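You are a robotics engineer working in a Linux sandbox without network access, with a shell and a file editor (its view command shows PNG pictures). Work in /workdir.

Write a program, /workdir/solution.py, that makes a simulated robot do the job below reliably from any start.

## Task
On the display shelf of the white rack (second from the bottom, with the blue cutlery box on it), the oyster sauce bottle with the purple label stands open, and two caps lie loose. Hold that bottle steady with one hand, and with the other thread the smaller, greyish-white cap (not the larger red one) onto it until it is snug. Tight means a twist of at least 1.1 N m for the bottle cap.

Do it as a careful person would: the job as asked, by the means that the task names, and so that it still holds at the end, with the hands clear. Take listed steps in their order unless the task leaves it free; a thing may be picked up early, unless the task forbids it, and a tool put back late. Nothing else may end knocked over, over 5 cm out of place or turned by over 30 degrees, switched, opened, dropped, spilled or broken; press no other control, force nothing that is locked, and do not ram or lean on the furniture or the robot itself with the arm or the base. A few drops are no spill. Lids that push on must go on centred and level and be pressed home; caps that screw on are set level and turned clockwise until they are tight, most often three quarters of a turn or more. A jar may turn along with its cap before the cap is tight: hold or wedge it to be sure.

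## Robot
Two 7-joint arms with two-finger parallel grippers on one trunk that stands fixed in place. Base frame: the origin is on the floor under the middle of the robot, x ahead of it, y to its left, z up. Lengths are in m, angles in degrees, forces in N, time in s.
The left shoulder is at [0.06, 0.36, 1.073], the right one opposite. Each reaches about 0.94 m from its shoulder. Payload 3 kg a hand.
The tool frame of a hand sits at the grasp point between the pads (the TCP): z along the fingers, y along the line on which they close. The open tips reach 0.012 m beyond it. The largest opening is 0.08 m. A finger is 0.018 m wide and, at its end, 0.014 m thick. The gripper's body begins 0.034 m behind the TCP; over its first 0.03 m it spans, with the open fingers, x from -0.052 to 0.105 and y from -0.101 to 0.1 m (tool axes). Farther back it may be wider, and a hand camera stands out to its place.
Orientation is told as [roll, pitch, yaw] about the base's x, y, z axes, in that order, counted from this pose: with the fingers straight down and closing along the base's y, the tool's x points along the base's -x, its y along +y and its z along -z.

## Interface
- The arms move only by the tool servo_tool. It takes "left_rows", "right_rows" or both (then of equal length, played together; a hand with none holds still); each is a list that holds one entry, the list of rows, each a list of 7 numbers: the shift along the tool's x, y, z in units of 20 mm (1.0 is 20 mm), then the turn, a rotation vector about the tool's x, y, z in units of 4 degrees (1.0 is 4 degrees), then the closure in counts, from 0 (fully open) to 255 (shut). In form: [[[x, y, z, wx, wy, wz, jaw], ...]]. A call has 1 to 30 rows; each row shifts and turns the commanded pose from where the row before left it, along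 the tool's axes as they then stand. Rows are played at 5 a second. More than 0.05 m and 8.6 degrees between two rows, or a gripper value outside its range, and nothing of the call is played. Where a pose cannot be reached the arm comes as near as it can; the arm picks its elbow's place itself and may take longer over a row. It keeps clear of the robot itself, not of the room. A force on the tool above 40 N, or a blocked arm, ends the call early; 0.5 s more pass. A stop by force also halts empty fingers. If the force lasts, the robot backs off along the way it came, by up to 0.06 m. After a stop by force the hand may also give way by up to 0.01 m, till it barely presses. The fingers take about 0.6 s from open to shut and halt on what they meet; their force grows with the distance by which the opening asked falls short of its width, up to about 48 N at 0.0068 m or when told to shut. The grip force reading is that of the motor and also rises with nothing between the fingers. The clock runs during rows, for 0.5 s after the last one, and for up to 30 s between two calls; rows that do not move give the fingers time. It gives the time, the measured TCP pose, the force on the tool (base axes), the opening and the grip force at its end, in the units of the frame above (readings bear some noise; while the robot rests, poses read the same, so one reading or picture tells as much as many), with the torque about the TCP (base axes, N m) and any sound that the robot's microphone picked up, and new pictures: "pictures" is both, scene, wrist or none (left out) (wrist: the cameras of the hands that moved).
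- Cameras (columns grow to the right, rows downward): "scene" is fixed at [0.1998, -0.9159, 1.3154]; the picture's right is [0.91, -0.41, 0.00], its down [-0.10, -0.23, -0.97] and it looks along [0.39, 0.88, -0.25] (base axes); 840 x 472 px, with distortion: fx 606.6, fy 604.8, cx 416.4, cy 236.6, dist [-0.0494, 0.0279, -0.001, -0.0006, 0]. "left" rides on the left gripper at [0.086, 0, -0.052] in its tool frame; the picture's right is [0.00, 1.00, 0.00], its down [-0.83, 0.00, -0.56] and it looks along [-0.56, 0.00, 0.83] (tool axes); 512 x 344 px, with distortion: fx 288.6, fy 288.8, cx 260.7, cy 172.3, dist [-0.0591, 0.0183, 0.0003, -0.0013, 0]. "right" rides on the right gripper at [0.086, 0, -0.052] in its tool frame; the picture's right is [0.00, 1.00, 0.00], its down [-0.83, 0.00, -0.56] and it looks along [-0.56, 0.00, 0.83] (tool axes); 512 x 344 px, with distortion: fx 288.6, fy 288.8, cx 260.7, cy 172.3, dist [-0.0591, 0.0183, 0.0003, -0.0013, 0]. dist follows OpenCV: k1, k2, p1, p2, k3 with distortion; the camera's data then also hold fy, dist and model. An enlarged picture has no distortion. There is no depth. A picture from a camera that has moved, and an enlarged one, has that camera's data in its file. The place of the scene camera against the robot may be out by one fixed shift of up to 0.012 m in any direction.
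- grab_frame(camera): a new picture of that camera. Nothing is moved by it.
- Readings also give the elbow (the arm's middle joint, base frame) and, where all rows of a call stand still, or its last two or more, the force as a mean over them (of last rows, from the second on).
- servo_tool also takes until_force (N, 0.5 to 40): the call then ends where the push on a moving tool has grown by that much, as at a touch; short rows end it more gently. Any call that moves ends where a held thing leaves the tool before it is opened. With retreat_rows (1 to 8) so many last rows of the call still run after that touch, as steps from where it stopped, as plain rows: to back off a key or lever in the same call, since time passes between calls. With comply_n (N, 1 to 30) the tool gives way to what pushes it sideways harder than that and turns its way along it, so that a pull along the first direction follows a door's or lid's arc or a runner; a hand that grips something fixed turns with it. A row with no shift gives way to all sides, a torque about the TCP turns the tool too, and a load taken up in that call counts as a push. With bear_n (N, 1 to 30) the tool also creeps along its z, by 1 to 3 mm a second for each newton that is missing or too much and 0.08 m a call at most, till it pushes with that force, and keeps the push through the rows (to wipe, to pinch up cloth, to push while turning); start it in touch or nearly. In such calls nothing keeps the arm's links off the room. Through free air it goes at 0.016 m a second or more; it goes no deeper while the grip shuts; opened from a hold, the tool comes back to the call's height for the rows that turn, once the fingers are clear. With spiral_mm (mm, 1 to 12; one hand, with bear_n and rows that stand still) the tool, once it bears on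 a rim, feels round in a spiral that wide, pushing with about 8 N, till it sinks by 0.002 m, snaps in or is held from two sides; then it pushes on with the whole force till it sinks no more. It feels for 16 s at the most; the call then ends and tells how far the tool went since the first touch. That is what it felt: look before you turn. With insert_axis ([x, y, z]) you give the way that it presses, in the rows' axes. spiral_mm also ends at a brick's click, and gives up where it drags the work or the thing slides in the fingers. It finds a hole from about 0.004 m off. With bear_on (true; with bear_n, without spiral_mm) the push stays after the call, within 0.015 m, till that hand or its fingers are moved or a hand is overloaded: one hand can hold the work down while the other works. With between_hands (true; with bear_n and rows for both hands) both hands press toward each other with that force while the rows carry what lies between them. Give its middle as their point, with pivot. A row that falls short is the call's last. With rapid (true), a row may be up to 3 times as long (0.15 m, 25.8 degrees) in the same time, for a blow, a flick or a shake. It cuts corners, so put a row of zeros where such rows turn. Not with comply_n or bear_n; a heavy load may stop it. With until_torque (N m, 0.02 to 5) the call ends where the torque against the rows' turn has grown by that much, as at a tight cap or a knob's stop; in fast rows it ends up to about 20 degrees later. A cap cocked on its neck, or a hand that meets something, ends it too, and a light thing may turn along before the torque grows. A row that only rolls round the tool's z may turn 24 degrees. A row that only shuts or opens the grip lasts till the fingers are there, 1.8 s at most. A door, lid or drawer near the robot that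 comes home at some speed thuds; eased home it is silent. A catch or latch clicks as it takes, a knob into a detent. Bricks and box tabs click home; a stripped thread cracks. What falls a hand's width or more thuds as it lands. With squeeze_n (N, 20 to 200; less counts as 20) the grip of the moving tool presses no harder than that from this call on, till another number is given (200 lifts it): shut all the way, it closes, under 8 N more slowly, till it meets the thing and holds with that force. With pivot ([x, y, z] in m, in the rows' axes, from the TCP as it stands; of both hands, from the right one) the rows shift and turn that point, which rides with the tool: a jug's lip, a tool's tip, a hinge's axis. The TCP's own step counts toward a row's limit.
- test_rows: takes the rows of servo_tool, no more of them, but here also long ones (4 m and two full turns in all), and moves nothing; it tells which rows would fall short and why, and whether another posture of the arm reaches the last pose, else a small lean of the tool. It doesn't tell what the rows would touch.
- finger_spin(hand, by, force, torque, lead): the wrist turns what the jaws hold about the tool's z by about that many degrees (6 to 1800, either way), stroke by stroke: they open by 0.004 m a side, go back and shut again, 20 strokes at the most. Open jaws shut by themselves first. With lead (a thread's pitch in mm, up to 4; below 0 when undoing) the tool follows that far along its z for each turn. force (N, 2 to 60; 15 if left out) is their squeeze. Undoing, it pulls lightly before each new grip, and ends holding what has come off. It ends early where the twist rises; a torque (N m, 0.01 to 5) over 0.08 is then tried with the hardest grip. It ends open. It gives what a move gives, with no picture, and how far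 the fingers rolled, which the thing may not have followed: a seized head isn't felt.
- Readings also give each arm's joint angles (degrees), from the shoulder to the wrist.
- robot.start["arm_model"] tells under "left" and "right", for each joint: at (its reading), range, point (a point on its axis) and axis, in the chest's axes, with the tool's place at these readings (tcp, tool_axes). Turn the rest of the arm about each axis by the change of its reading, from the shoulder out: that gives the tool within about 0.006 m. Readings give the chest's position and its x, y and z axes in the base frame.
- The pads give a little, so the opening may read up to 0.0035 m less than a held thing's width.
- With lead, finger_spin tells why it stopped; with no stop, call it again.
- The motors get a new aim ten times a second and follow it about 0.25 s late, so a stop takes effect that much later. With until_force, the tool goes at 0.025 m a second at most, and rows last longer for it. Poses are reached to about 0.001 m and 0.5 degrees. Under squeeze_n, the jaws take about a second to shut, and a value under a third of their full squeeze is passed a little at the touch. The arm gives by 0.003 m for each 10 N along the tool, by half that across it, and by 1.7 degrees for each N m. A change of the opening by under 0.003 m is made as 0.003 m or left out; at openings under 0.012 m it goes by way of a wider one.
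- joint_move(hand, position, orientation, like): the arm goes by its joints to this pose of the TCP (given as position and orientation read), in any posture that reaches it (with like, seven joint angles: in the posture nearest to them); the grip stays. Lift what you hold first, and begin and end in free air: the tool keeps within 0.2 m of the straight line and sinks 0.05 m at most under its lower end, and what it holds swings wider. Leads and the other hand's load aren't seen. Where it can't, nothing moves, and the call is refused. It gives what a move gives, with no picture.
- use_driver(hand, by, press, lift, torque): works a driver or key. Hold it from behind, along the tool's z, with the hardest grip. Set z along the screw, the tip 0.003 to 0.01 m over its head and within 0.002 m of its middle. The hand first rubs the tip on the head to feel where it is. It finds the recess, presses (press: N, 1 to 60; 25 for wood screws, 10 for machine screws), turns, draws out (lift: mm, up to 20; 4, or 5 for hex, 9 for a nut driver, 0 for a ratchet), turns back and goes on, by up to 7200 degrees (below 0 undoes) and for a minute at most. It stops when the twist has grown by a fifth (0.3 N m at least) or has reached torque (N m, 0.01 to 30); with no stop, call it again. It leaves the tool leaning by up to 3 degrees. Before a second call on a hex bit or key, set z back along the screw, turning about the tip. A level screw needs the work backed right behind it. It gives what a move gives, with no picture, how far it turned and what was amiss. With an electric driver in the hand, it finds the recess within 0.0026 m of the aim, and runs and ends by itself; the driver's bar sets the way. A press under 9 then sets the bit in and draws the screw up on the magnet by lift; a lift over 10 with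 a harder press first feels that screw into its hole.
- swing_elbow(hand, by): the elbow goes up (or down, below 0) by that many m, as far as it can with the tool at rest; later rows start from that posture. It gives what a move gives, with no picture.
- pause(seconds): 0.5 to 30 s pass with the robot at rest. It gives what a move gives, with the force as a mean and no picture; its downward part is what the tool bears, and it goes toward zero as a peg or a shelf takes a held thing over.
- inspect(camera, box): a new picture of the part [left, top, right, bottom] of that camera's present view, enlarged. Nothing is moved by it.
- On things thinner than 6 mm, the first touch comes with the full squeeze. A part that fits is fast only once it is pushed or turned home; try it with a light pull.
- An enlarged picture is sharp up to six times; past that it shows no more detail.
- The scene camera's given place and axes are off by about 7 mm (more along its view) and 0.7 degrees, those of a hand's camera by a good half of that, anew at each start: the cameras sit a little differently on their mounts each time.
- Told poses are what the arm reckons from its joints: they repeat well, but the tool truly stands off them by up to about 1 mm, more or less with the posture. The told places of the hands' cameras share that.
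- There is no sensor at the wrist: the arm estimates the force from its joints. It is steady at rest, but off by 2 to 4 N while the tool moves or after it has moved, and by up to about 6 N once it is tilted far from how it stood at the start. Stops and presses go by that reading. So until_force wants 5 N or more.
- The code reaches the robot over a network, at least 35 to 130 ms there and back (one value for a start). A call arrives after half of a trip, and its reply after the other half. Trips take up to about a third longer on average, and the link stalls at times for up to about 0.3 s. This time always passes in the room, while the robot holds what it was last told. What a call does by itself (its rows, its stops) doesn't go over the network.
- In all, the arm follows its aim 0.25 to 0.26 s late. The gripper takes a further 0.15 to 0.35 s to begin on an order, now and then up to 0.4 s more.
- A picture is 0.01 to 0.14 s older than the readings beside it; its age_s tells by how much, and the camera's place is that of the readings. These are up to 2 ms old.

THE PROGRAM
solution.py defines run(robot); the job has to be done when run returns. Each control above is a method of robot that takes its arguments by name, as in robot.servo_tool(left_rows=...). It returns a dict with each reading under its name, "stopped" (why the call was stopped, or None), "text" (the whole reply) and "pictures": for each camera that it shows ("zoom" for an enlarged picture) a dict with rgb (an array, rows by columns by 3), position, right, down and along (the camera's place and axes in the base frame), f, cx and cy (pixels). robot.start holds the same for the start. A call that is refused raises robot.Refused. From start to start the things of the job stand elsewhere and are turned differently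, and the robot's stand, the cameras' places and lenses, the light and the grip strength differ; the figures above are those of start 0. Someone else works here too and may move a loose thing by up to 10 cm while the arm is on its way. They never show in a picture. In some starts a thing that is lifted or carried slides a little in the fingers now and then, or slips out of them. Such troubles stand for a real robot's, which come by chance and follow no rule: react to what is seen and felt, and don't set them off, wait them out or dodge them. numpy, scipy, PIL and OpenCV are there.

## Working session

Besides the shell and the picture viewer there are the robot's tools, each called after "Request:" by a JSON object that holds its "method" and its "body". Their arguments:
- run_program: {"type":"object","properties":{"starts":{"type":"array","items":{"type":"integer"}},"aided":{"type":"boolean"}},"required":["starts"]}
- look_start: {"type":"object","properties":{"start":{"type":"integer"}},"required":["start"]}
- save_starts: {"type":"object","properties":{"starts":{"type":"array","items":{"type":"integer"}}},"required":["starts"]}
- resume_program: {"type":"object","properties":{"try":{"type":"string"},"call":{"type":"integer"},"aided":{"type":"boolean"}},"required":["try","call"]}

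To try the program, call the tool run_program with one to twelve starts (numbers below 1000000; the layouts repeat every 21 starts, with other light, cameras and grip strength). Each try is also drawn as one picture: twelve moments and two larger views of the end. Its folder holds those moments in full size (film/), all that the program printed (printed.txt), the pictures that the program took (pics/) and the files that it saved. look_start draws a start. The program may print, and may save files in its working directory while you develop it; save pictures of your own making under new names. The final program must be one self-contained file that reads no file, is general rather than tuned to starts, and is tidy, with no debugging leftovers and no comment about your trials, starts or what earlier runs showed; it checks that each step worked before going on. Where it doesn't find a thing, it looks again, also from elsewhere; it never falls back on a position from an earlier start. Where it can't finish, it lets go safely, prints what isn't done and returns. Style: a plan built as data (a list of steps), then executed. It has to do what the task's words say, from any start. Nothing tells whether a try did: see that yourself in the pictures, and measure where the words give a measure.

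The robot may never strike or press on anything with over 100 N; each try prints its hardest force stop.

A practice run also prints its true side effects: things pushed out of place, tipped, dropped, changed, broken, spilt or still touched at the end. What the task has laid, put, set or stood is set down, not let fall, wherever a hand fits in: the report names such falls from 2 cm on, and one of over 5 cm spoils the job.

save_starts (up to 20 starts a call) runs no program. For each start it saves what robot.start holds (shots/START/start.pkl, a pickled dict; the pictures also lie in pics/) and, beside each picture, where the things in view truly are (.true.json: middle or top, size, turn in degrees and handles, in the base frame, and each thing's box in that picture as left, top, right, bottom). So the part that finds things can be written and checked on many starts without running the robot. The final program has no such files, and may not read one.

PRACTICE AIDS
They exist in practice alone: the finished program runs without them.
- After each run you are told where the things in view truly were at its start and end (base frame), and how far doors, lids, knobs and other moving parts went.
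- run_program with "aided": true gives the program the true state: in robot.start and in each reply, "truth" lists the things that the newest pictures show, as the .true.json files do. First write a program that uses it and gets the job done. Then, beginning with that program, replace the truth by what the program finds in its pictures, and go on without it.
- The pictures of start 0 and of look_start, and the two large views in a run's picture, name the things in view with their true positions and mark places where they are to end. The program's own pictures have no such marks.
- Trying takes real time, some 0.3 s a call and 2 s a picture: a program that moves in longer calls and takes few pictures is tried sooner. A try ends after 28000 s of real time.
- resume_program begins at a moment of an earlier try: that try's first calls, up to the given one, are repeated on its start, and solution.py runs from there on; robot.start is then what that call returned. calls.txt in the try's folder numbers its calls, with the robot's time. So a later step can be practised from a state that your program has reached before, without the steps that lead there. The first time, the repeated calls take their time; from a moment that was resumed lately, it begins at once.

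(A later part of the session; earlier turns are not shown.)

```bash
cd /workdir && grep -n "== bring the bottle out" -A22 runs/066_start230/log.txt | cut -c1-250; echo; grep -n "== bring the bottle out" -A75 runs/066_start233/log.txt | cut -c1-220
```

```text
71:== bring the bottle out
72- 54 t84 servo r{'squeeze_n': 200} [ 0.7419 -0.0293  0.9654] gap 0.0325/0.0800 g37 F [-0.1  1.2 -0.7] Tz 0.00/-0.64 q7 -86 sc 2.09 b ([0.738, -0.028, 0.891], -27.0, 0) c ([0.82, -0.02, 0.807], -90.0, 0) 
73- 55 t86 servo r [ 0.7418 -0.0297  0.9803] gap 0.0325/0.0800 g37 F [ 1.2  3.3 -5.9] Tz -0.26/-0.63 q7 -88 sc 1.72 b ([0.738, -0.028, 0.905], -28.0, 0) c ([0.82, -0.02, 0.807], -90.0, 0) 
74- 56 t88 servo r [ 0.6984 -0.0213  0.9805] gap 0.0313/0.0800 g37 F [ 1.5  0.6 -2.4] Tz -0.03/-0.64 q7 -81 sc 1.70 b ([0.7, -0.021, 0.89], -33.0, 1) c ([0.82, -0.02, 0.807], -90.0, 0) 
75- 57 t89 servo r [ 0.7137 -0.0254  0.9949] gap 0.0000/0.0800 g28 F [-1.5  0.9 -2.4] Tz 0.09/-0.36 q7 -85 sc 1.33 b ([0.605, -0.022, 0.819], -58.0, 65) c ([0.82, -0.02, 0.807], -90.0, 0) stopped in row 4 (right hand): the held thing left the tool; t
76- 58 t91 pause r{'seconds': 1} [ 0.7137 -0.0252  0.9951] gap 0.0000/0.0800 g29 F [-1.7  2.2 -3.2] Tz 0.05/-0.37 q7 -85 sc 1.32 b ([0.386, 0.003, 0.026], -109.0, 97) c ([0.82, -0.02, 0.807], -90.0, 0)  heard: thud, thud
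77- 59 t96 servo r{'until_force': 8} [ 0.7138 -0.0251  0.9531] gap 0.0000/0.0800 g28 F [ 1.5 -1.1 -0.8] Tz 0.27/-0.35 q7 -79 sc 2.39 b ([0.386, 0.003, 0.026], -109.0, 97) c ([0.82, -0.02, 0.807], -90.0, 0) 
78- 60 t97 servo r [ 0.7139 -0.0253  0.9533] gap 0.0000/0.0800 g29 F [ 1.4 -1.2 -0.8] Tz 0.28/-0.37 q7 -79 sc 2.39 b ([0.386, 0.003, 0.026], -109.0, 97) c ([0.82, -0.02, 0.807], -90.0, 0) 
79- 61 t99 servo r [ 0.7139 -0.0253  0.9532] gap 0.0040/0.0800 g0 F [ 1.4 -1.2 -0.8] Tz 0.27/-0.34 q7 -79 sc 2.39 b ([0.386, 0.003, 0.027], -109.0, 96) c ([0.82, -0.02, 0.807], -90.0, 0) 
80- 62 t101 servo r [ 0.7139 -0.0253  0.9532] gap 0.0081/0.0800 g0 F [ 1.5 -1.2 -0.8] Tz 0.27/-0.36 q7 -79 sc 2.39 b ([0.383, 0.005, 0.028], -104.0, 89) c ([0.82, -0.02, 0.807], -90.0, 0) 
81- 63 t103 servo r [ 0.7139 -0.0253  0.9532] gap 0.0800/0.0800 g0 F [ 1.5 -1.2 -0.8] Tz 0.27/-0.34 q7 -79 sc 2.39 b ([0.383, 0.005, 0.028], -104.0, 89) c ([0.82, -0.02, 0.807], -90.0, 0) 
82- 64 t105 servo r [ 0.6544 -0.0148  0.9536] gap 0.0800/0.0800 g0 F [ 1.   0.5 -2.5] Tz 0.20/-0.31 q7 -70 sc 2.47 b ([0.383, 0.005, 0.028], -104.0, 89) c ([0.82, -0.02, 0.807], -90.0, 0) 
83- 65 t105 grab_ r [ 0.6544 -0.0148  0.9536] gap 0.0800/0.0800 g0 F [ 1.   0.5 -2.5] Tz 0.20/-0.31 q7 -70 sc 2.47 b ([0.383, 0.005, 0.028], -104.0, 89) c ([0.82, -0.02, 0.807], -90.0, 0) 
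84-   find_bottle None
85-!! TROUBLE the bottle slipped from the fingers
86-   cpu 0.1 rss 309 MB
87- 66 t107 pause r{'seconds': 1} [ 0.6545 -0.0148  0.9534] gap 0.0800/0.0800 g0 F [ 1.   0.4 -2.5] Tz 0.19/-0.32 q7 -70 sc 2.46 b ([0.383, 0.005, 0.028], -104.0, 89) c ([0.82, -0.02, 0.807], -90.0, 0) 
88- 67 t108 servo r [ 0.6545 -0.0147  0.9534] gap 0.0800/0.0800 g0 F [ 1.   0.5 -2.5] Tz 0.19/-0.30 q7 -70 sc 2.46 b ([0.383, 0.005, 0.028], -104.0, 89) c ([0.82, -0.02, 0.807], -90.0, 0) 
89-== let go of the cap
90- 68 t110 servo r [0.5561 0.0019 0.9543] gap 0.0800/0.0800 g0 F [ 0.8  1.5 -0.3] Tz 0.06/-0.33 q7 -60 sc 1.41 b ([0.383, 0.005, 0.028], -104.0, 89) c ([0.82, -0.02, 0.807], -90.0, 0) 
91- 69 t112 servo r [0.5164 0.0098 0.9529] gap 0.0800/0.0800 g0 F [-0.9 -0.2 -2.5] Tz 0.11/-0.23 q7 -57 sc 0.91 b ([0.383, 0.005, 0.028], -104.0, 89) c ([0.82, -0.02, 0.807], -90.0, 0) 
92-   cpu 0.0 rss 309 MB
93-== hold the bottle upright

67:== bring the bottle out
68- 50 t88 servo r{'squeeze_n': 200} [ 0.4589 -0.5085  0.9655] gap 0.0327/0.0802 g42 F [-1.5  2.4  0.3] Tz -0.29/0.11 q7 -111 sc 1.39 b ([0.456, -0.509, 0.891], -31.0, 0) c ([0.601, -0.488, 0.807], -135.0, 0) 
69- 51 t89 servo r [ 0.4588 -0.5089  0.9809] gap 0.0327/0.0802 g42 F [-2.7  1.5 -5.4] Tz -0.27/0.09 q7 -111 sc 1.04 b ([0.456, -0.509, 0.906], -31.0, 0) c ([0.601, -0.488, 0.807], -135.0, 0) 
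70- 52 t91 servo r [ 0.4143 -0.5113  0.9804] gap 0.0319/0.0802 g42 F [-0.7  1.7  1.9] Tz -0.22/-0.09 q7 -113 sc 1.09 b ([0.417, -0.511, 0.891], -29.0, 0) c ([0.601, -0.488, 0.807], -135.0, 0) 
71- 53 t93 servo r [ 0.459  -0.5088  0.9949] gap 0.0319/0.0802 g42 F [-1.1  2.3 -3.4] Tz -0.41/0.01 q7 -113 sc 0.74 b ([0.461, -0.509, 0.905], -30.0, 0) c ([0.601, -0.488, 0.807], -135.0, 0) 
72- 54 t96 servo r{'until_force': 8} [ 0.459  -0.5083  0.9805] gap 0.0319/0.0802 g42 F [-2.   1.2 -3.4] Tz -0.10/-0.03 q7 -112 sc 1.05 b ([0.461, -0.508, 0.891], -30.0, 0) c ([0.601, -0.488, 0.807], -135.0, 0) stopped in
73- 55 t97 servo r [ 0.459  -0.5083  0.9806] gap 0.0319/0.0802 g42 F [-2.1  1.1 -3.5] Tz -0.12/-0.03 q7 -112 sc 1.04 b ([0.461, -0.508, 0.891], -30.0, 0) c ([0.601, -0.488, 0.807], -135.0, 0) 
74- 56 t99 servo r [ 0.459  -0.5083  0.9806] gap 0.0357/0.0802 g0 F [-2.   1.2  0.2] Tz -0.13/-0.03 q7 -112 sc 1.05 b ([0.461, -0.507, 0.89], -30.0, 0) c ([0.601, -0.488, 0.807], -135.0, 0) 
75- 57 t100 servo r [ 0.459  -0.5083  0.9807] gap 0.0407/0.0802 g0 F [-2.   1.1  0.3] Tz -0.12/-0.04 q7 -112 sc 1.05 b ([0.461, -0.507, 0.89], -30.0, 0) c ([0.601, -0.488, 0.807], -135.0, 0) 
76- 58 t102 servo r [ 0.459  -0.5083  0.9806] gap 0.0798/0.0802 g0 F [-2.   1.2  0.3] Tz -0.12/-0.06 q7 -112 sc 1.05 b ([0.461, -0.507, 0.89], -30.0, 0) c ([0.601, -0.488, 0.807], -135.0, 0) 
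77- 59 t104 servo r [ 0.3992 -0.5115  0.9804] gap 0.0798/0.0802 g0 F [-0.2  1.2 -1.4] Tz -0.19/-0.17 q7 -114 sc 0.92 b ([0.461, -0.507, 0.89], -30.0, 0) c ([0.601, -0.488, 0.807], -135.0, 0) 
78- 60 t104 grab_ r [ 0.3992 -0.5115  0.9804] gap 0.0798/0.0802 g0 F [-0.2  1.2 -1.4] Tz -0.19/-0.17 q7 -114 sc 0.92 b ([0.461, -0.507, 0.89], -30.0, 0) c ([0.601, -0.488, 0.807], -135.0, 0) 
79-   find_bottle [ 0.462  -0.5062  0.8   ]
80- 61 t107 servo r [ 0.463  -0.5069  0.9649] gap 0.0798/0.0802 g0 F [-2.6  3.5 -1.2] Tz -0.33/-0.12 q7 -112 sc 1.31 b ([0.461, -0.507, 0.89], -30.0, 0) c ([0.601, -0.488, 0.807], -135.0, 0) 
81- 62 t109 servo r{'squeeze_n': 200} [ 0.4631 -0.5068  0.965 ] gap 0.0327/0.0802 g42 F [-2.4  3.3 -1. ] Tz -0.36/-0.11 q7 -112 sc 1.31 b ([0.461, -0.507, 0.891], -30.0, 0) c ([0.601, -0.488, 0.807], -135.0, 0) 
82- 63 t110 servo r [ 0.4631 -0.5067  0.9807] gap 0.0315/0.0802 g42 F [-1.3  2.6 -0.3] Tz -0.34/-0.06 q7 -112 sc 1.00 b ([0.461, -0.507, 0.891], -31.0, 0) c ([0.601, -0.488, 0.807], -135.0, 0) 
83- 64 t112 servo r{'until_force': 8} [ 0.4631 -0.5067  0.9807] gap 0.0315/0.0802 g42 F [-1.3  2.6 -0.7] Tz -0.31/-0.06 q7 -112 sc 1.00 b ([0.461, -0.507, 0.891], -31.0, 0) c ([0.601, -0.488, 0.807], -135.0, 0) stopped i
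84- 65 t113 servo r [ 0.463  -0.5068  0.9807] gap 0.0319/0.0802 g5 F [-1.   2.5 -1.2] Tz -0.32/-0.07 q7 -112 sc 1.01 b ([0.461, -0.507, 0.891], -31.0, 0) c ([0.601, -0.488, 0.807], -135.0, 0) 
85- 66 t114 servo r [ 0.463  -0.5068  0.9807] gap 0.0350/0.0802 g0 F [-1.2  2.9 -1.1] Tz -0.31/-0.04 q7 -112 sc 1.01 b ([0.461, -0.507, 0.89], -31.0, 0) c ([0.601, -0.488, 0.807], -135.0, 0) 
86- 67 t116 servo r [ 0.463  -0.5068  0.9807] gap 0.0399/0.0802 g0 F [-1.2  2.8 -1.1] Tz -0.30/-0.06 q7 -112 sc 1.01 b ([0.461, -0.507, 0.89], -31.0, 0) c ([0.601, -0.488, 0.807], -135.0, 0) 
87- 68 t118 servo r [ 0.4631 -0.5068  0.9807] gap 0.0802/0.0802 g0 F [-1.2  2.9 -1.1] Tz -0.32/-0.03 q7 -112 sc 1.01 b ([0.461, -0.507, 0.89], -31.0, 0) c ([0.601, -0.488, 0.807], -135.0, 0) 
88- 69 t120 servo r [ 0.403  -0.5093  0.9807] gap 0.0802/0.0802 g0 F [-1.1  3.1  0.7] Tz -0.34/0.15 q7 -114 sc 0.94 b ([0.461, -0.507, 0.89], -31.0, 0) c ([0.601, -0.488, 0.807], -135.0, 0) 
89- 70 t120 grab_ r [ 0.403  -0.5093  0.9807] gap 0.0802/0.0802 g0 F [-1.1  3.1  0.7] Tz -0.34/0.15 q7 -114 sc 0.94 b ([0.461, -0.507, 0.89], -31.0, 0) c ([0.601, -0.488, 0.807], -135.0, 0) 
90-   find_bottle [ 0.4625 -0.5065  0.8   ]
91- 71 t122 servo r [ 0.4639 -0.5069  0.9646] gap 0.0802/0.0802 g0 F [-1.6  1.7 -1.1] Tz -0.20/0.07 q7 -111 sc 1.30 b ([0.461, -0.507, 0.89], -31.0, 0) c ([0.601, -0.488, 0.807], -135.0, 0) 
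92- 72 t124 servo r{'squeeze_n': 200} [ 0.4635 -0.5071  0.9649] gap 0.0327/0.0802 g42 F [-1.8  1.2 -0.9] Tz -0.28/0.11 q7 -111 sc 1.31 b ([0.461, -0.507, 0.89], -31.0, 0) c ([0.601, -0.488, 0.807], -135.0, 0) 
93- 73 t126 servo r [ 0.4635 -0.5062  0.9805] gap 0.0327/0.0802 g42 F [-1.8  1.6 -7.4] Tz -0.23/0.08 q7 -111 sc 1.00 b ([0.461, -0.507, 0.906], -31.0, 1) c ([0.601, -0.488, 0.807], -135.0, 0) 
94- 74 t128 servo r [ 0.4137 -0.5109  0.9809] gap 0.0327/0.0802 g42 F [-0.5  2.8 -5.5] Tz -0.12/0.04 q7 -113 sc 1.05 b ([0.412, -0.511, 0.906], -31.0, 0) c ([0.601, -0.488, 0.807], -135.0, 0) 
95- 75 t130 servo r [ 0.3967 -0.4861  0.98  ] gap 0.0327/0.0802 g42 F [-0.5  2.  -6.2] Tz -0.20/0.06 q7 -116 sc 1.03 b ([0.395, -0.487, 0.905], -22.0, 1) c ([0.601, -0.488, 0.807], -135.0, 0) 
96- 76 t132 servo r [ 0.3796 -0.4611  0.9807] gap 0.0327/0.0802 g42 F [-0.5  2.3 -3.8] Tz -0.34/0.01 q7 -118 sc 1.01 b ([0.378, -0.462, 0.906], -13.0, 1) c ([0.601, -0.488, 0.807], -135.0, 0) 
97- 77 t135 servo r [ 0.3988 -0.4211  0.9829] gap 0.0327/0.0802 g42 F [-2.8  2.5 -4.1] Tz -0.32/-0.05 q7 -116 sc 0.76 b ([0.398, -0.422, 0.908], -13.0, 1) c ([0.601, -0.488, 0.807], -135.0, 0) 
98- 78 t137 servo r [ 0.418  -0.3799  0.9858] gap 0.0327/0.0802 g42 F [-0.9  2.2 -4.3] Tz -0.30/-0.24 q7 -112 sc 0.59 b ([0.417, -0.381, 0.911], -14.0, 0) c ([0.601, -0.488, 0.807], -135.0, 0) 
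99- 79 t140 servo r [ 0.4373 -0.3401  0.9883] gap 0.0319/0.0802 g38 F [-2.   1.6 -5. ] Tz -0.24/0.03 q7 -110 sc 0.58 b ([0.434, -0.342, 0.91], -9.0, 0) c ([0.601, -0.488, 0.807], -135.0, 0) 
100- 80 t146 servo r [ 0.4581 -0.5088  0.9946] gap 0.0315/0.0802 g37 F [-1.7  1.  -5.3] Tz -0.21/0.20 q7 -113 sc 0.80 b ([0.453, -0.509, 0.916], -23.0, 0) c ([0.601, -0.488, 0.807], -135.0, 0) 
101- 81 t150 servo r{'until_force': 8} [ 0.458  -0.5086  0.9698] gap 0.0315/0.0802 g37 F [-1.5  1.4 -4.4] Tz -0.24/0.03 q7 -112 sc 1.31 b ([0.453, -0.509, 0.891], -23.0, 0) c ([0.601, -0.488, 0.807], -135.0, 0) stopped i
102- 82 t151 servo r [ 0.4583 -0.5085  0.9701] gap 0.0319/0.0802 g6 F [-1.2  1.2 -4.4] Tz -0.19/0.01 q7 -112 sc 1.31 b ([0.454, -0.509, 0.891], -23.0, 1) c ([0.601, -0.488, 0.807], -135.0, 0) 
103- 83 t153 servo r [ 0.4581 -0.5086  0.969 ] gap 0.0350/0.0802 g0 F [-1.9  1.2  0. ] Tz -0.13/-0.01 q7 -112 sc 1.33 b ([0.455, -0.508, 0.89], -23.0, 0) c ([0.601, -0.488, 0.807], -135.0, 0) 
104- 84 t154 servo r [ 0.4581 -0.5086  0.9689] gap 0.0399/0.0802 g0 F [-2.   1.2  0. ] Tz -0.15/0.00 q7 -112 sc 1.33 b ([0.455, -0.508, 0.89], -23.0, 0) c ([0.601, -0.488, 0.807], -135.0, 0) 
105- 85 t156 servo r [ 0.4581 -0.5086  0.9689] gap 0.0798/0.0802 g0 F [-2.   1.2  0. ] Tz -0.15/0.01 q7 -112 sc 1.33 b ([0.455, -0.508, 0.89], -23.0, 0) c ([0.601, -0.488, 0.807], -135.0, 0) 
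106- 86 t158 servo r [ 0.3982 -0.512   0.9693] gap 0.0798/0.0802 g0 F [-1.2  2.4 -1.4] Tz -0.38/-0.15 q7 -114 sc 0.91 b ([0.455, -0.508, 0.89], -23.0, 0) c ([0.601, -0.488, 0.807], -135.0, 0) 
107- 87 t158 grab_ r [ 0.3982 -0.512   0.9693] gap 0.0798/0.0802 g0 F [-1.2  2.4 -1.4] Tz -0.38/-0.15 q7 -114 sc 0.91 b ([0.455, -0.508, 0.89], -23.0, 0) c ([0.601, -0.488, 0.807], -135.0, 0) 
108-   find_bottle [ 0.4561 -0.5069  0.8   ]
109- 88 t160 servo r [ 0.4559 -0.5073  0.9651] gap 0.0798/0.0802 g0 F [-2.2  0.7 -0.5] Tz -0.09/0.10 q7 -112 sc 1.43 b ([0.455, -0.508, 0.89], -23.0, 0) c ([0.601, -0.488, 0.807], -135.0, 0) 
110- 89 t163 servo r{'squeeze_n': 200} [ 0.4562 -0.5068  0.9659] gap 0.0327/0.0802 g42 F [-1.8  1.1  0.3] Tz -0.35/0.01 q7 -111 sc 1.42 b ([0.455, -0.507, 0.891], -23.0, 0) c ([0.601, -0.488, 0.807], -135.0, 0) 
111- 90 t164 servo r [ 0.4568 -0.5071  0.9799] gap 0.0315/0.0802 g42 F [-2.5  2.2 -5.7] Tz -0.26/0.06 q7 -112 sc 1.10 b ([0.455, -0.508, 0.896], -23.0, 0) c ([0.601, -0.488, 0.807], -135.0, 0) 
112- 91 t166 servo r{'until_force': 8} [ 0.4569 -0.5067  0.9749] gap 0.0315/0.0802 g42 F [-2.2  1.8 -5.1] Tz -0.33/0.14 q7 -111 sc 1.22 b ([0.455, -0.507, 0.891], -23.0, 0) c ([0.601, -0.488, 0.807], -135.0, 0) stopped i
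113- 92 t167 servo r [ 0.4569 -0.5067  0.9751] gap 0.0315/0.0802 g42 F [-2.1  1.8 -5.2] Tz -0.33/0.15 q7 -111 sc 1.21 b ([0.455, -0.507, 0.891], -23.0, 0) c ([0.601, -0.488, 0.807], -135.0, 0) 
114- 93 t168 servo r [ 0.4569 -0.5067  0.9751] gap 0.0353/0.0802 g0 F [-2.3  1.3 -1.6] Tz -0.28/0.14 q7 -111 sc 1.22 b ([0.456, -0.507, 0.89], -23.0, 0) c ([0.601, -0.488, 0.807], -135.0, 0) 
115- 94 t170 servo r [ 0.4569 -0.5067  0.9751] gap 0.0395/0.0802 g0 F [-2.4  1.3 -1.6] Tz -0.27/0.15 q7 -111 sc 1.22 b ([0.456, -0.507, 0.89], -23.0, 0) c ([0.601, -0.488, 0.807], -135.0, 0) 
116- 95 t172 servo r [ 0.4569 -0.5067  0.9751] gap 0.0794/0.0802 g0 F [-2.4  1.2 -1.6] Tz -0.28/0.15 q7 -111 sc 1.22 b ([0.456, -0.507, 0.89], -23.0, 0) c ([0.601, -0.488, 0.807], -135.0, 0) 
117- 96 t174 servo r [ 0.397  -0.5102  0.975 ] gap 0.0794/0.0802 g0 F [-1.1  2.3 -2.8] Tz -0.29/-0.03 q7 -113 sc 0.89 b ([0.456, -0.507, 0.89], -23.0, 0) c ([0.601, -0.488, 0.807], -135.0, 0) 
118- 97 t174 grab_ r [ 0.397  -0.5102  0.975 ] gap 0.0794/0.0802 g0 F [-1.1  2.3 -2.8] Tz -0.29/-0.03 q7 -113 sc 0.89 b ([0.456, -0.507, 0.89], -23.0, 0) c ([0.601, -0.488, 0.807], -135.0, 0) 
119-   find_bottle [ 0.4574 -0.5061  0.8   ]
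120- 98 t176 servo r [ 0.4582 -0.5062  0.9656] gap 0.0794/0.0802 g0 F [-2.8  3.  -0.1] Tz -0.35/-0.07 q7 -110 sc 1.38 b ([0.456, -0.507, 0.89], -23.0, 0) c ([0.601, -0.488, 0.807], -135.0, 0) 
121- 99 t179 servo r{'squeeze_n': 200} [ 0.458  -0.5063  0.9656] gap 0.0327/0.0802 g42 F [-2.6  2.9 -0.1] Tz -0.35/-0.06 q7 -110 sc 1.40 b ([0.456, -0.507, 0.891], -23.0, 0) c ([0.601, -0.488, 0.807], -135.0, 0) 
122-100 t180 servo r [ 0.4583 -0.5065  0.9798] gap 0.0327/0.0802 g42 F [-2.4  2.4 -6. ] Tz -0.43/-0.09 q7 -111 sc 1.09 b ([0.456, -0.507, 0.905], -23.0, 0) c ([0.601, -0.488, 0.807], -135.0, 0) 
123-101 t182 servo r [ 0.4149 -0.5102  0.9808] gap 0.0327/0.0802 g42 F [-1.3  1.3 -4.6] Tz -0.22/-0.24 q7 -112 sc 1.07 b ([0.412, -0.511, 0.906], -23.0, 1) c ([0.601, -0.488, 0.807], -135.0, 0) 
124-102 t184 servo r [ 0.3958 -0.4865  0.9804] gap 0.0327/0.0802 g42 F [-0.6  1.  -4. ] Tz -0.19/-0.14 q7 -115 sc 1.06 b ([0.393, -0.488, 0.905], -14.0, 1) c ([0.601, -0.488, 0.807], -135.0, 0) 
125-103 t186 servo r [ 0.3801 -0.4606  0.9804] gap 0.0327/0.0802 g42 F [-2.4  0.2 -3.5] Tz -0.20/-0.01 q7 -117 sc 1.00 b ([0.378, -0.462, 0.905], -5.0, 0) c ([0.601, -0.488, 0.807], -135.0, 0) 
126-104 t189 servo r [ 0.399  -0.4201  0.9831] gap 0.0327/0.0802 g42 F [-1.4  1.2 -6.1] Tz -0.12/0.12 q7 -115 sc 0.76 b ([0.397, -0.421, 0.908], -5.0, 0) c ([0.601, -0.488, 0.807], -135.0, 0) 
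127-105 t191 servo r [ 0.4172 -0.3807  0.986 ] gap 0.0327/0.0802 g42 F [-2.1  1.4 -6.2] Tz -0.26/-0.03 q7 -112 sc 0.60 b ([0.416, -0.382, 0.911], -6.0, 0) c ([0.601, -0.488, 0.807], -135.0, 0) 
128-106 t193 servo r [ 0.4374 -0.3401  0.988 ] gap 0.0327/0.0802 g43 F [-3.5  0.5 -5.8] Tz -0.31/-0.07 q7 -108 sc 0.58 b ([0.435, -0.341, 0.913], -6.0, 0) c ([0.601, -0.488, 0.807], -135.0, 0) 
129-107 t195 servo r [ 0.4749 -0.2602  0.9946] gap 0.0327/0.0802 g42 F [-3.2  1.9 -4.4] Tz -0.46/-0.08 q7 -97 sc 0.94 b ([0.472, -0.261, 0.92], -8.0, 1) c ([0.601, -0.488, 0.807], -135.0, 0) 
130-108 t197 servo r [ 0.5127 -0.1799  0.9991] gap 0.0315/0.0802 g42 F [-3.   0.4 -5.6] Tz -0.34/0.02 q7 -88 sc 0.57 b ([0.51, -0.18, 0.921], -8.0, 1) c ([0.601, -0.488, 0.807], -135.0, 0) 
< truncated 45 characters >] gap 0.0315/0.0802 g42 F [-2.5  3.9 -3.6] Tz -0.48/0.30 q7 -115 sc 0.68 b ([0.404, -0.406, 0.917], -5.0, 1) c ([0.601, -0.488, 0.807], -135.0, 0) 
132-110 t208 servo r [ 0.4598 -0.5082  0.9966] gap 0.0315/0.0802 g42 F [-2.9  2.5 -4. ] Tz -0.43/0.10 q7 -111 sc 0.68 b ([0.457, -0.509, 0.913], -22.0, 0) c ([0.601, -0.488, 0.807], -135.0, 0) 
133-111 t212 servo r{'until_force': 8} [ 0.4599 -0.5086  0.9741] gap 0.0315/0.0802 g42 F [-3.3  2.7 -5.2] Tz -0.31/-0.12 q7 -111 sc 1.17 b ([0.456, -0.509, 0.891], -22.0, 0) c ([0.601, -0.488, 0.807], -135.0, 0) stopped 
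134-112 t213 servo r [ 0.4599 -0.5087  0.9742] gap 0.0315/0.0802 g42 F [-3.2  2.6 -5.3] Tz -0.31/-0.15 q7 -111 sc 1.17 b ([0.456, -0.509, 0.891], -22.0, 0) c ([0.601, -0.488, 0.807], -135.0, 0) 
135-113 t215 servo r [ 0.4599 -0.5087  0.9742] gap 0.0353/0.0802 g0 F [-3.4  2.5 -1.5] Tz -0.29/-0.17 q7 -111 sc 1.17 b ([0.457, -0.509, 0.89], -22.0, 0) c ([0.601, -0.488, 0.807], -135.0, 0) 
136-114 t216 servo r [ 0.4599 -0.5087  0.9742] gap 0.0395/0.0802 g0 F [-3.3  2.5 -1.6] Tz -0.31/-0.15 q7 -111 sc 1.17 b ([0.457, -0.509, 0.89], -22.0, 0) c ([0.601, -0.488, 0.807], -135.0, 0) 
137-115 t218 servo r [ 0.4599 -0.5087  0.9742] gap 0.0794/0.0802 g0 F [-3.3  2.5 -1.5] Tz -0.30/-0.14 q7 -111 sc 1.17 b ([0.457, -0.509, 0.89], -22.0, 0) c ([0.601, -0.488, 0.807], -135.0, 0) 
138-116 t220 servo r [ 0.3997 -0.5125  0.9741] gap 0.0794/0.0802 g0 F [0.  1.9 0.1] Tz -0.22/-0.02 q7 -113 sc 0.95 b ([0.457, -0.509, 0.89], -22.0, 0) c ([0.601, -0.488, 0.807], -135.0, 0) 
139-117 t220 grab_ r [ 0.3997 -0.5125  0.9741] gap 0.0794/0.0802 g0 F [0.  1.9 0.1] Tz -0.22/-0.02 q7 -113 sc 0.95 b ([0.457, -0.509, 0.89], -22.0, 0) c ([0.601, -0.488, 0.807], -135.0, 0) 
140-   find_bottle [ 0.4584 -0.5083  0.8   ]
141-118 t222 servo r [ 0.4587 -0.5077  0.9647] gap 0.0794/0.0802 g0 F [-1.9  2.4 -2.4] Tz -0.20/0.04 q7 -110 sc 1.37 b ([0.457, -0.509, 0.89], -22.0, 0) c ([0.601, -0.488, 0.807], -135.0, 0) 
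142-119 t225 servo r{'squeeze_n': 200} [ 0.4585 -0.5077  0.9649] gap 0.0327/0.0802 g42 F [-2.   1.8 -1.9] Tz -0.14/0.03 q7 -110 sc 1.39 b ([0.457, -0.509, 0.891], -22.0, 0) c ([0.601, -0.488, 0.807], -135.0, 0) 
--
277:== bring the bottle out
278-236 t420 servo r{'squeeze_n': 200} [ 0.4591 -0.5069  0.9662] gap 0.0327/0.0802 g42 F [-2.7  2.1 -2.3] Tz -0.28/0.12 q7 -113 sc 1.10 b ([0.456, -0.508, 0.891], -22.0, 0) c ([0.601, -0.488, 0.807], -135.0, 0) 
279-237 t421 servo r [ 0.4595 -0.5076  0.9799] gap 0.0327/0.0802 g42 F [-3.4  2.5 -6.2] Tz -0.33/0.11 q7 -113 sc 0.82 b ([0.456, -0.509, 0.904], -22.0, 1) c ([0.601, -0.488, 0.807], -135.0, 0) 
280-238 t424 servo r [ 0.4143 -0.514   0.9803] gap 0.0327/0.0802 g43 F [-1.7  3.3 -4.3] Tz -0.33/-0.05 q7 -114 sc 1.21 b ([0.412, -0.516, 0.905], -22.0, 1) c ([0.601, -0.488, 0.807], -135.0, 0) 
281-239 t426 servo r [ 0.4019 -0.4776  0.9805] gap 0.0327/0.0802 g42 F [-2.2  1.1 -3. ] Tz -0.18/-0.14 q7 -115 sc 1.11 b ([0.399, -0.479, 0.905], -17.0, 1) c ([0.601, -0.488, 0.807], -135.0, 0) 
282-240 t428 servo r [ 0.3903 -0.4409  0.9797] gap 0.0327/0.0802 g42 F [-1.9  0.3 -2.9] Tz -0.14/-0.18 q7 -116 sc 0.88 b ([0.388, -0.442, 0.904], -11.0, 0) c ([0.601, -0.488, 0.807], -135.0, 0) 
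283-241 t431 servo r [ 0.4093 -0.3984  0.9841] gap 0.0327/0.0802 g42 F [-2.6  1.8 -4.3] Tz -0.38/-0.20 q7 -113 sc 0.65 b ([0.407, -0.4, 0.909], -11.0, 1) c ([0.601, -0.488, 0.807], -135.0, 0) 
284-242 t434 servo r [ 0.43   -0.3558  0.9865] gap 0.0327/0.0802 g42 F [-2.9  0.2 -4.5] Tz -0.24/-0.28 q7 -108 sc 0.61 b ([0.428, -0.357, 0.911], -11.0, 1) c ([0.601, -0.488, 0.807], -135.0, 0) 
285-243 t435 servo r [ 0.471  -0.271   0.9925] gap 0.0327/0.0802 g42 F [-2.5  2.1 -3.8] Tz -0.28/0.21 q7 -97 sc 0.88 b ([0.469, -0.273, 0.917], -12.0, 1) c ([0.601, -0.488, 0.807], -135.0, 0) 
286-244 t437 servo r [ 0.5106 -0.1839  0.9988] gap 0.0327/0.0802 g41 F [-2.2  1.1 -4.7] Tz -0.16/0.08 q7 -87 sc 0.76 b ([0.508, -0.186, 0.924], -13.0, 1) c ([0.601, -0.488, 0.807], -135.0, 0) 
287-245 t439 servo r [ 0.5504 -0.1004  1.0055] gap 0.0327/0.0802 g42 F [-0.5  2.1 -3.4] Tz -0.32/0.11 q7 -84 sc 0.77 b ([0.548, -0.102, 0.93], -13.0, 1) c ([0.601, -0.488, 0.807], -135.0, 0) 
288-   cpu 0.2 rss 306 MB
289-== hold the bottle steady
290-246 t442 servo l [ 0.5526 -0.0976  0.8996] gap 0.0802/0.0327 g0 F [2.7 1.1 0.2] Tz -0.07/-0.30 q7 -134 sc 1.41 b ([0.548, -0.102, 0.93], -13.0, 1) c ([0.601, -0.488, 0.807], -135.0, 0) 
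291-247 t444 servo l{'squeeze_n': 200} [ 0.5525 -0.0978  0.8996] gap 0.0517/0.0327 g42 F [2.6 1.  0. ] Tz -0.16/-0.30 q7 -134 sc 1.40 b ([0.548, -0.102, 0.93], -13.0, 1) c ([0.601, -0.488, 0.807], -135.0, 0) 
292-248 t445 servo r [ 0.5506 -0.1006  1.0055] gap 0.0327/0.0517 g42 F [ 0.1  1.7 -3.9] Tz -0.28/-0.12 q7 -84 sc 0.77 b ([0.548, -0.102, 0.93], -13.0, 1) c ([0.601, -0.488, 0.807], -135.0, 0) 
293-249 t447 servo r [ 0.5506 -0.1005  1.0052] gap 0.0365/0.0517 g0 F [0.  2.6 0.3] Tz -0.43/-0.14 q7 -84 sc 0.79 b ([0.548, -0.102, 0.93], -13.0, 1) c ([0.601, -0.488, 0.807], -135.0, 0) 
294-250 t448 servo r [ 0.5506 -0.1005  1.0051] gap 0.0414/0.0517 g0 F [0.  2.6 0.3] Tz -0.43/-0.14 q7 -84 sc 0.78 b ([0.548, -0.102, 0.93], -13.0, 1) c ([0.601, -0.488, 0.807], -135.0, 0) 
295-251 t450 servo r [ 0.5507 -0.1005  1.0051] gap 0.0794/0.0517 g0 F [-0.1  2.6  0.3] Tz -0.39/-0.17 q7 -84 sc 0.77 b ([0.548, -0.102, 0.93], -13.0, 1) c ([0.601, -0.488, 0.807], -135.0, 0) 
296-   cpu 0.0 rss 306 MB
297-== find the cap
298-252 t452 servo r [ 0.4552 -0.1316  1.005 ] gap 0.0794/0.0517 g0 F [ 0.2  1.7 -0.8] Tz -0.18/-0.14 q7 -82 sc 1.12 b ([0.548, -0.102, 0.93], -13.0, 1) c ([0.601, -0.488, 0.807], -135.0, 0) 
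299-   cpu 0.0 rss 306 MB
300-== pick up the cap
301-253 t454 joint r [ 0.4735 -0.1695  0.9885] gap 0.0794/0.0517 g0 F [-3.8  3.8 -0.9] Tz -0.30/-0.03 q7 -61 sc 1.10 qdev 3 b ([0.548, -0.102, 0.93], -13.0, 1) c ([0.601, -0.488, 0.807], -135.0, 0) 
302-254 t456 joint r [ 0.4831 -0.2003  0.9783] gap 0.0794/0.0517 g0 F [-2.1  2.6 -0.9] Tz -0.07/-0.09 q7 -41 sc 1.58 qdev 3 b ([0.548, -0.102, 0.93], -13.0, 1) c ([0.601, -0.488, 0.807], -135.0, 0) 
303-255 t457 joint r [ 0.4911 -0.2218  0.9761] gap 0.0794/0.0517 g0 F [-1.4  2.4  0.5] Tz -0.14/0.03 q7 -20 sc 1.83 qdev 2 b ([0.548, -0.102, 0.93], -13.0, 1) c ([0.601, -0.488, 0.807], -135.0, 0) 
304-256 t458 joint r [ 0.4624 -0.2321  0.9089] gap 0.0794/0.0517 g0 F [ 0.9 -0.2  0.9] Tz -0.01/-0.02 q7 -34 sc 1.92 qdev 2 b ([0.548, -0.102, 0.93], -13.0, 1) c ([0.601, -0.488, 0.807], -135.0, 0) 
305-257 t460 joint r [ 0.46   -0.2478  0.8938] gap 0.0794/0.0517 g0 F [0.8 0.  0.3] Tz -0.09/-0.07 q7 -45 sc 1.99 qdev 1 b ([0.548, -0.102, 0.93], -13.0, 1) c ([0.601, -0.488, 0.807], -135.0, 0) 
306-258 t461 joint r [ 0.4858 -0.244   0.93  ] gap 0.0794/0.0517 g0 F [-1.6  1.4  0.8] Tz -0.15/-0.22 q7 -58 sc 1.22 qdev 0 b ([0.548, -0.102, 0.93], -13.0, 1) c ([0.601, -0.488, 0.807], -135.0, 0) 
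307-259 t463 servo r [ 0.4853 -0.2455  0.8486] gap 0.0794/0.0517 g0 F [-2.3  0.6  0.7] Tz -0.04/0.06 q7 -62 sc 2.09 b ([0.548, -0.102, 0.93], -13.0, 1) c ([0.601, -0.488, 0.807], -135.0, 0) 
308-260 t464 servo r [ 0.5227 -0.3237  0.8501] gap 0.0794/0.0517 g0 F [-0.7  0.4 -0.5] Tz -0.06/0.28 q7 -74 sc 1.22 b ([0.548, -0.102, 0.93], -13.0, 1) c ([0.601, -0.488, 0.807], -135.0, 0) 
309-261 t466 servo r [ 0.5606 -0.4062  0.8497] gap 0.0794/0.0517 g0 F [-1.3  2.2  1.5] Tz -0.22/0.12 q7 -84 sc 0.92 b ([0.548, -0.102, 0.93], -13.0, 1) c ([0.601, -0.488, 0.807], -135.0, 0) 
310-262 t467 servo r [ 0.5978 -0.4874  0.8495] gap 0.0794/0.0517 g0 F [-2.7  1.9  0.7] Tz -0.12/0.03 q7 -91 sc 0.69 b ([0.548, -0.102, 0.93], -13.0, 1) c ([0.601, -0.488, 0.807], -135.0, 0) 
311-263 t467 grab_ r [ 0.5978 -0.4874  0.8495] gap 0.0794/0.0517 g0 F [-2.7  1.9  0.7] Tz -0.12/0.03 q7 -91 sc 0.69 b ([0.548, -0.102, 0.93], -13.0, 1) c ([0.601, -0.488, 0.807], -135.0, 0) 
312-   find_cap [ 0.6042 -0.4854  0.8   ]
313-264 t468 servo r [ 0.6046 -0.4855  0.8451] gap 0.0794/0.0517 g0 F [-2.9  0.7  1.8] Tz -0.05/0.07 q7 -91 sc 0.73 b ([0.548, -0.102, 0.93], -13.0, 1) c ([0.601, -0.488, 0.807], -135.0, 0) 
314-265 t469 servo r [ 0.6041 -0.4854  0.8264] gap 0.0794/0.0517 g0 F [-1.3 -0.3  1.4] Tz -0.17/0.08 q7 -92 sc 0.80 b ([0.548, -0.102, 0.93], -13.0, 1) c ([0.601, -0.488, 0.807], -135.0, 0) 
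315-266 t471 servo r{'until_force': 10} [ 0.6039 -0.4857  0.8142] gap 0.0794/0.0517 g0 F [-0.3 -0.7  2. ] Tz -0.01/0.09 q7 -93 sc 0.71 b ([0.548, -0.102, 0.93], -13.0, 1) c ([0.601, -0.488, 0.807], -135.0, 0) 
316-267 t473 servo r [ 0.6039 -0.4855  0.8145] gap 0.0794/0.0517 g0 F [ 0.   1.3 -0.9] Tz -0.18/0.14 q7 -9 sc 0.71 b ([0.548, -0.102, 0.93], -13.0, 1) c ([0.601, -0.488, 0.807], -135.0, 0) 
317-268 t478 servo r{'squeeze_n': 20} [ 0.6043 -0.4856  0.8143] gap 0.0380/0.0517 g18 F [-0.4  0.5  0.6] Tz -0.17/0.14 q7 -10 sc 0.71 b ([0.548, -0.102, 0.93], -13.0, 1) c ([0.604, -0.485, 0.808], -135.0, 0) 
318-269 t479 servo r [ 0.6044 -0.4856  0.8142] gap 0.0376/0.0517 g40 F [-0.5  0.5  0.6] Tz -0.16/0.15 q7 -10 sc 0.72 b ([0.548, -0.102, 0.93], -13.0, 1) c ([0.604, -0.485, 0.808], -135.0, 0) 
319-270 t480 servo r [ 0.6044 -0.4856  0.8142] gap 0.0414/0.0517 g0 F [-0.5  0.5  0.6] Tz -0.19/0.13 q7 -10 sc 0.72 b ([0.548, -0.102, 0.93], -13.0, 1) c ([0.603, -0.486, 0.807], -135.0, 0) 
320-271 t482 servo r [ 0.6044 -0.4856  0.8141] gap 0.0464/0.0517 g0 F [-0.5  0.4  0.6] Tz -0.16/0.15 q7 -10 sc 0.69 b ([0.548, -0.102, 0.93], -13.0, 1) c ([0.603, -0.486, 0.807], -135.0, 0) 
321-272 t484 servo r [ 0.6038 -0.4851  0.814 ] gap 0.0597/0.0517 g0 F [-0.6  0.4  0.9] Tz -0.22/0.15 q7 -10 sc 0.71 b ([0.548, -0.102, 0.93], -13.0, 1) c ([0.603, -0.486, 0.807], -135.0, 0) 
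322-273 t485 servo r [ 0.6042 -0.4852  0.8148] gap 0.0597/0.0517 g0 F [-2.4 -0.9  1.3] Tz -0.10/0.13 q7 -93 sc 0.72 b ([0.548, -0.102, 0.93], -13.0, 1) c ([0.603, -0.486, 0.807], -135.0, 0) 
323-274 t490 servo r{'squeeze_n': 20} [ 0.6043 -0.4857  0.8146] gap 0.0372/0.0517 g17 F [-2.8 -0.1  0.7] Tz -0.07/0.11 q7 -93 sc 0.71 b ([0.548, -0.102, 0.93], -13.0, 1) c ([0.604, -0.486, 0.807], -135.0, 0) 
324-275 t491 servo r [ 0.6042 -0.4855  0.8446] gap 0.0372/0.0517 g17 F [-1.6  1.9  0.3] Tz -0.06/0.29 q7 -92 sc 0.74 b ([0.548, -0.102, 0.929], -13.0, 1) c ([0.604, -0.486, 0.837], -135.0, 1) 
325-276 t492 servo r [ 0.5971 -0.487   0.8492] gap 0.0372/0.0517 g16 F [-0.4  1.   0.3] Tz -0.12/0.31 q7 -91 sc 0.71 b ([0.548, -0.102, 0.93], -13.0, 1) c ([0.597, -0.487, 0.842], -135.0, 0) 
326-277 t493 servo r [ 0.5608 -0.4062  0.8505] gap 0.0372/0.0517 g18 F [ 0.2 -0.4  0.9] Tz -0.13/0.01 q7 -84 sc 0.91 b ([0.548, -0.102, 0.929], -13.0, 1) c ([0.561, -0.407, 0.843], -135.0, 0) 
327-278 t495 servo r [ 0.5226 -0.3242  0.8502] gap 0.0372/0.0517 g16 F [ 1.2 -0.2 -0.5] Tz -0.06/-0.08 q7 -74 sc 1.19 b ([0.548, -0.102, 0.93], -13.0, 1) c ([0.523, -0.324, 0.84], -133.0, 0) 
328-279 t497 servo r [ 0.4857 -0.245   0.8484] gap 0.0372/0.0517 g20 F [-0.1  0.1  0.8] Tz 0.08/-0.04 q7 -63 sc 2.07 b ([0.548, -0.102, 0.929], -13.0, 1) c ([0.486, -0.245, 0.838], -133.0, 0) 
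329-280 t498 servo r [ 0.486  -0.244   0.9299] gap 0.0372/0.0517 g20 F [-1.2  1.3  0.3] Tz -0.12/-0.01 q7 -56 sc 1.32 b ([0.548, -0.102, 0.93], -13.0, 1) c ([0.486, -0.244, 0.92], -134.0, 0) 
330-   cpu 1.0 rss 306 MB
331-== set the cap on the bottle
332-281 t500 joint r [ 0.5074 -0.213   1.0078] gap 0.0372/0.0517 g20 F [-0.4 -0.2  1.3] Tz -0.16/-0.07 q7 -45 sc 1.33 qdev 2 b ([0.548, -0.102, 0.93], -13.0, 1) c ([0.504, -0.214, 0.998], -124.0, 18) 
333-282 t501 joint r [ 0.5499 -0.1     1.0829] gap 0.0372/0.0517 g21 F [ 0.2 -0.4  0.5] Tz -0.08/0.20 q7 -36 sc 2.36 qdev 1 b ([0.548, -0.102, 0.929], -13.0, 1) c ([0.55, -0.1, 1.073], -120.0, 0) 
334-283 t502 servo r [ 0.5502 -0.1001  1.0828] gap 0.0372/0.0517 g21 F [0.1 0.5 0.8] Tz -0.09/0.12 q7 -36 sc 2.35 b ([0.548, -0.102, 0.93], -13.0, 1) c ([0.551, -0.1, 1.073], -120.0, 0) 
335-284 t504 servo r [ 0.5503 -0.0996  1.0836] gap 0.0372/0.0517 g20 F [-1.6  1.8  0.6] Tz -0.13/-0.04 q7 75 sc 1.00 b ([0.548, -0.102, 0.93], -13.0, 1) c ([0.55, -0.1, 1.073], 110.0, 0) 
336-285 t504 grab_ r [ 0.5503 -0.0996  1.0836] gap 0.0372/0.0517 g20 F [-1.6  1.8  0.6] Tz -0.13/-0.04 q7 75 sc 1.00 b ([0.548, -0.102, 0.93], -13.0, 1) c ([0.55, -0.1, 1.073], 110.0, 0) 
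337-286 t506 servo r [ 0.5501 -0.1007  1.0829] gap 0.0372/0.0517 g20 F [-1.1  1.2  1.4] Tz -0.02/0.10 q7 5 sc 2.41 b ([0.548, -0.102, 0.93], -13.0, 1) c ([0.55, -0.101, 1.073], -165.0, 0) 
338-287 t506 grab_ r [ 0.5501 -0.1007  1.0829] gap 0.0372/0.0517 g20 F [-1.1  1.2  1.4] Tz -0.02/0.10 q7 5 sc 2.41 b ([0.548, -0.102, 0.93], -13.0, 1) c ([0.55, -0.101, 1.073], -165.0, 0) 
339-288 t508 servo r [ 0.5497 -0.1     1.0831] gap 0.0372/0.0517 g21 F [-1.1  1.   1.6] Tz 0.02/0.04 q7 -84 sc 2.13 b ([0.548, -0.102, 0.93], -13.0, 1) c ([0.55, -0.1, 1.073], -69.0, 0) 
340-289 t508 grab_ r [ 0.5497 -0.1     1.0831] gap 0.0372/0.0517 g21 F [-1.1  1.   1.6] Tz 0.02/0.04 q7 -84 sc 2.13 b ([0.548, -0.102, 0.93], -13.0, 1) c ([0.55, -0.1, 1.073], -69.0, 0) 
341-290 t511 servo r [ 0.5504 -0.0997  1.0835] gap 0.0372/0.0517 g21 F [-0.8  1.7  0.8] Tz -0.23/0.04 q7 -185 sc 1.77 b ([0.548, -0.102, 0.93], -13.0, 1) c ([0.551, -0.1, 1.073], 32.0, 0) 
342-291 t511 grab_ r [ 0.5504 -0.0997  1.0835] gap 0.0372/0.0517 g21 F [-0.8  1.7  0.8] Tz -0.23/0.04 q7 -185 sc 1.77 b ([0.548, -0.102, 0.93], -13.0, 1) c ([0.551, -0.1, 1.073], 32.0, 0) 
343-   find_held_bottle (array([ 0.5485, -0.101 ,  1.0194]), array([ 0.7, -0.2]))
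344-292 t512 servo r [ 0.5497 -0.1001  1.0836] gap 0.0372/0.0517 g21 F [-1.6  0.1  2.4] Tz -0.15/0.06 q7 -110 sc 1.92 b ([0.548, -0.102, 0.93], -13.0, 1) c ([0.55, -0.1, 1.073], -43.0, 0) 
345-293 t514 servo r [ 0.5491 -0.1009  1.0444] gap 0.0372/0.0517 g20 F [-0.6  0.8  1.5] Tz 0.03/-0.15 q7 -114 sc 1.71 b ([0.548, -0.102, 0.93], -13.0, 1) c ([0.549, -0.101, 1.034], -43.0, 1) 
346-294 t516 servo r{'until_force': 6} [ 0.55   -0.1011  1.0345] gap 0.0372/0.0517 g21 F [-0.6 -0.3  1.6] Tz -0.11/0.00 q7 -115 sc 1.68 b ([0.548, -0.102, 0.927], -13.0, 1) c ([0.55, -0.101, 1.024], -43.0, 1) stopped in 
347-   landing 17.8 at [0. 0.]
348-295 t517 servo r [ 0.5483 -0.1008  1.0417] gap 0.0372/0.0517 g20 F [-1.9 -0.5  0.3] Tz -0.19/-0.03 q7 -114 sc 1.75 b ([0.548, -0.102, 0.927], -13.0, 1) c ([0.549, -0.101, 1.032], -43.0, 1) 
349-296 t518 servo r [ 0.5526 -0.1033  1.0418] gap 0.0372/0.0517 g20 F [-1.7 -0.8  0.9] Tz -0.16/-0.02 q7 -115 sc 1.75 b ([0.548, -0.102, 0.927], -13.0, 1) c ([0.553, -0.103, 1.032], -43.0, 1) 
350-297 t520 servo r{'until_force': 6} [ 0.5528 -0.1032  1.0326] gap 0.0372/0.0517 g21 F [-0.8 -0.5  1.2] Tz -0.16/-0.12 q7 -116 sc 1.70 b ([0.548, -0.101, 0.925], -13.0, 1) c ([0.553, -0.103, 1.022], -43.0, 1) stopped i
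351-   landing 17.6 at [4.5 0. ]
352-298 t521 servo r [ 0.5522 -0.1035  1.0402] gap 0.0372/0.0517 g20 F [-2.   0.1  0.8] Tz -0.22/-0.11 q7 -115 sc 1.78 b ([0.548, -0.101, 0.925], -13.0, 1) c ([0.552, -0.104, 1.03], -43.0, 1) 
```

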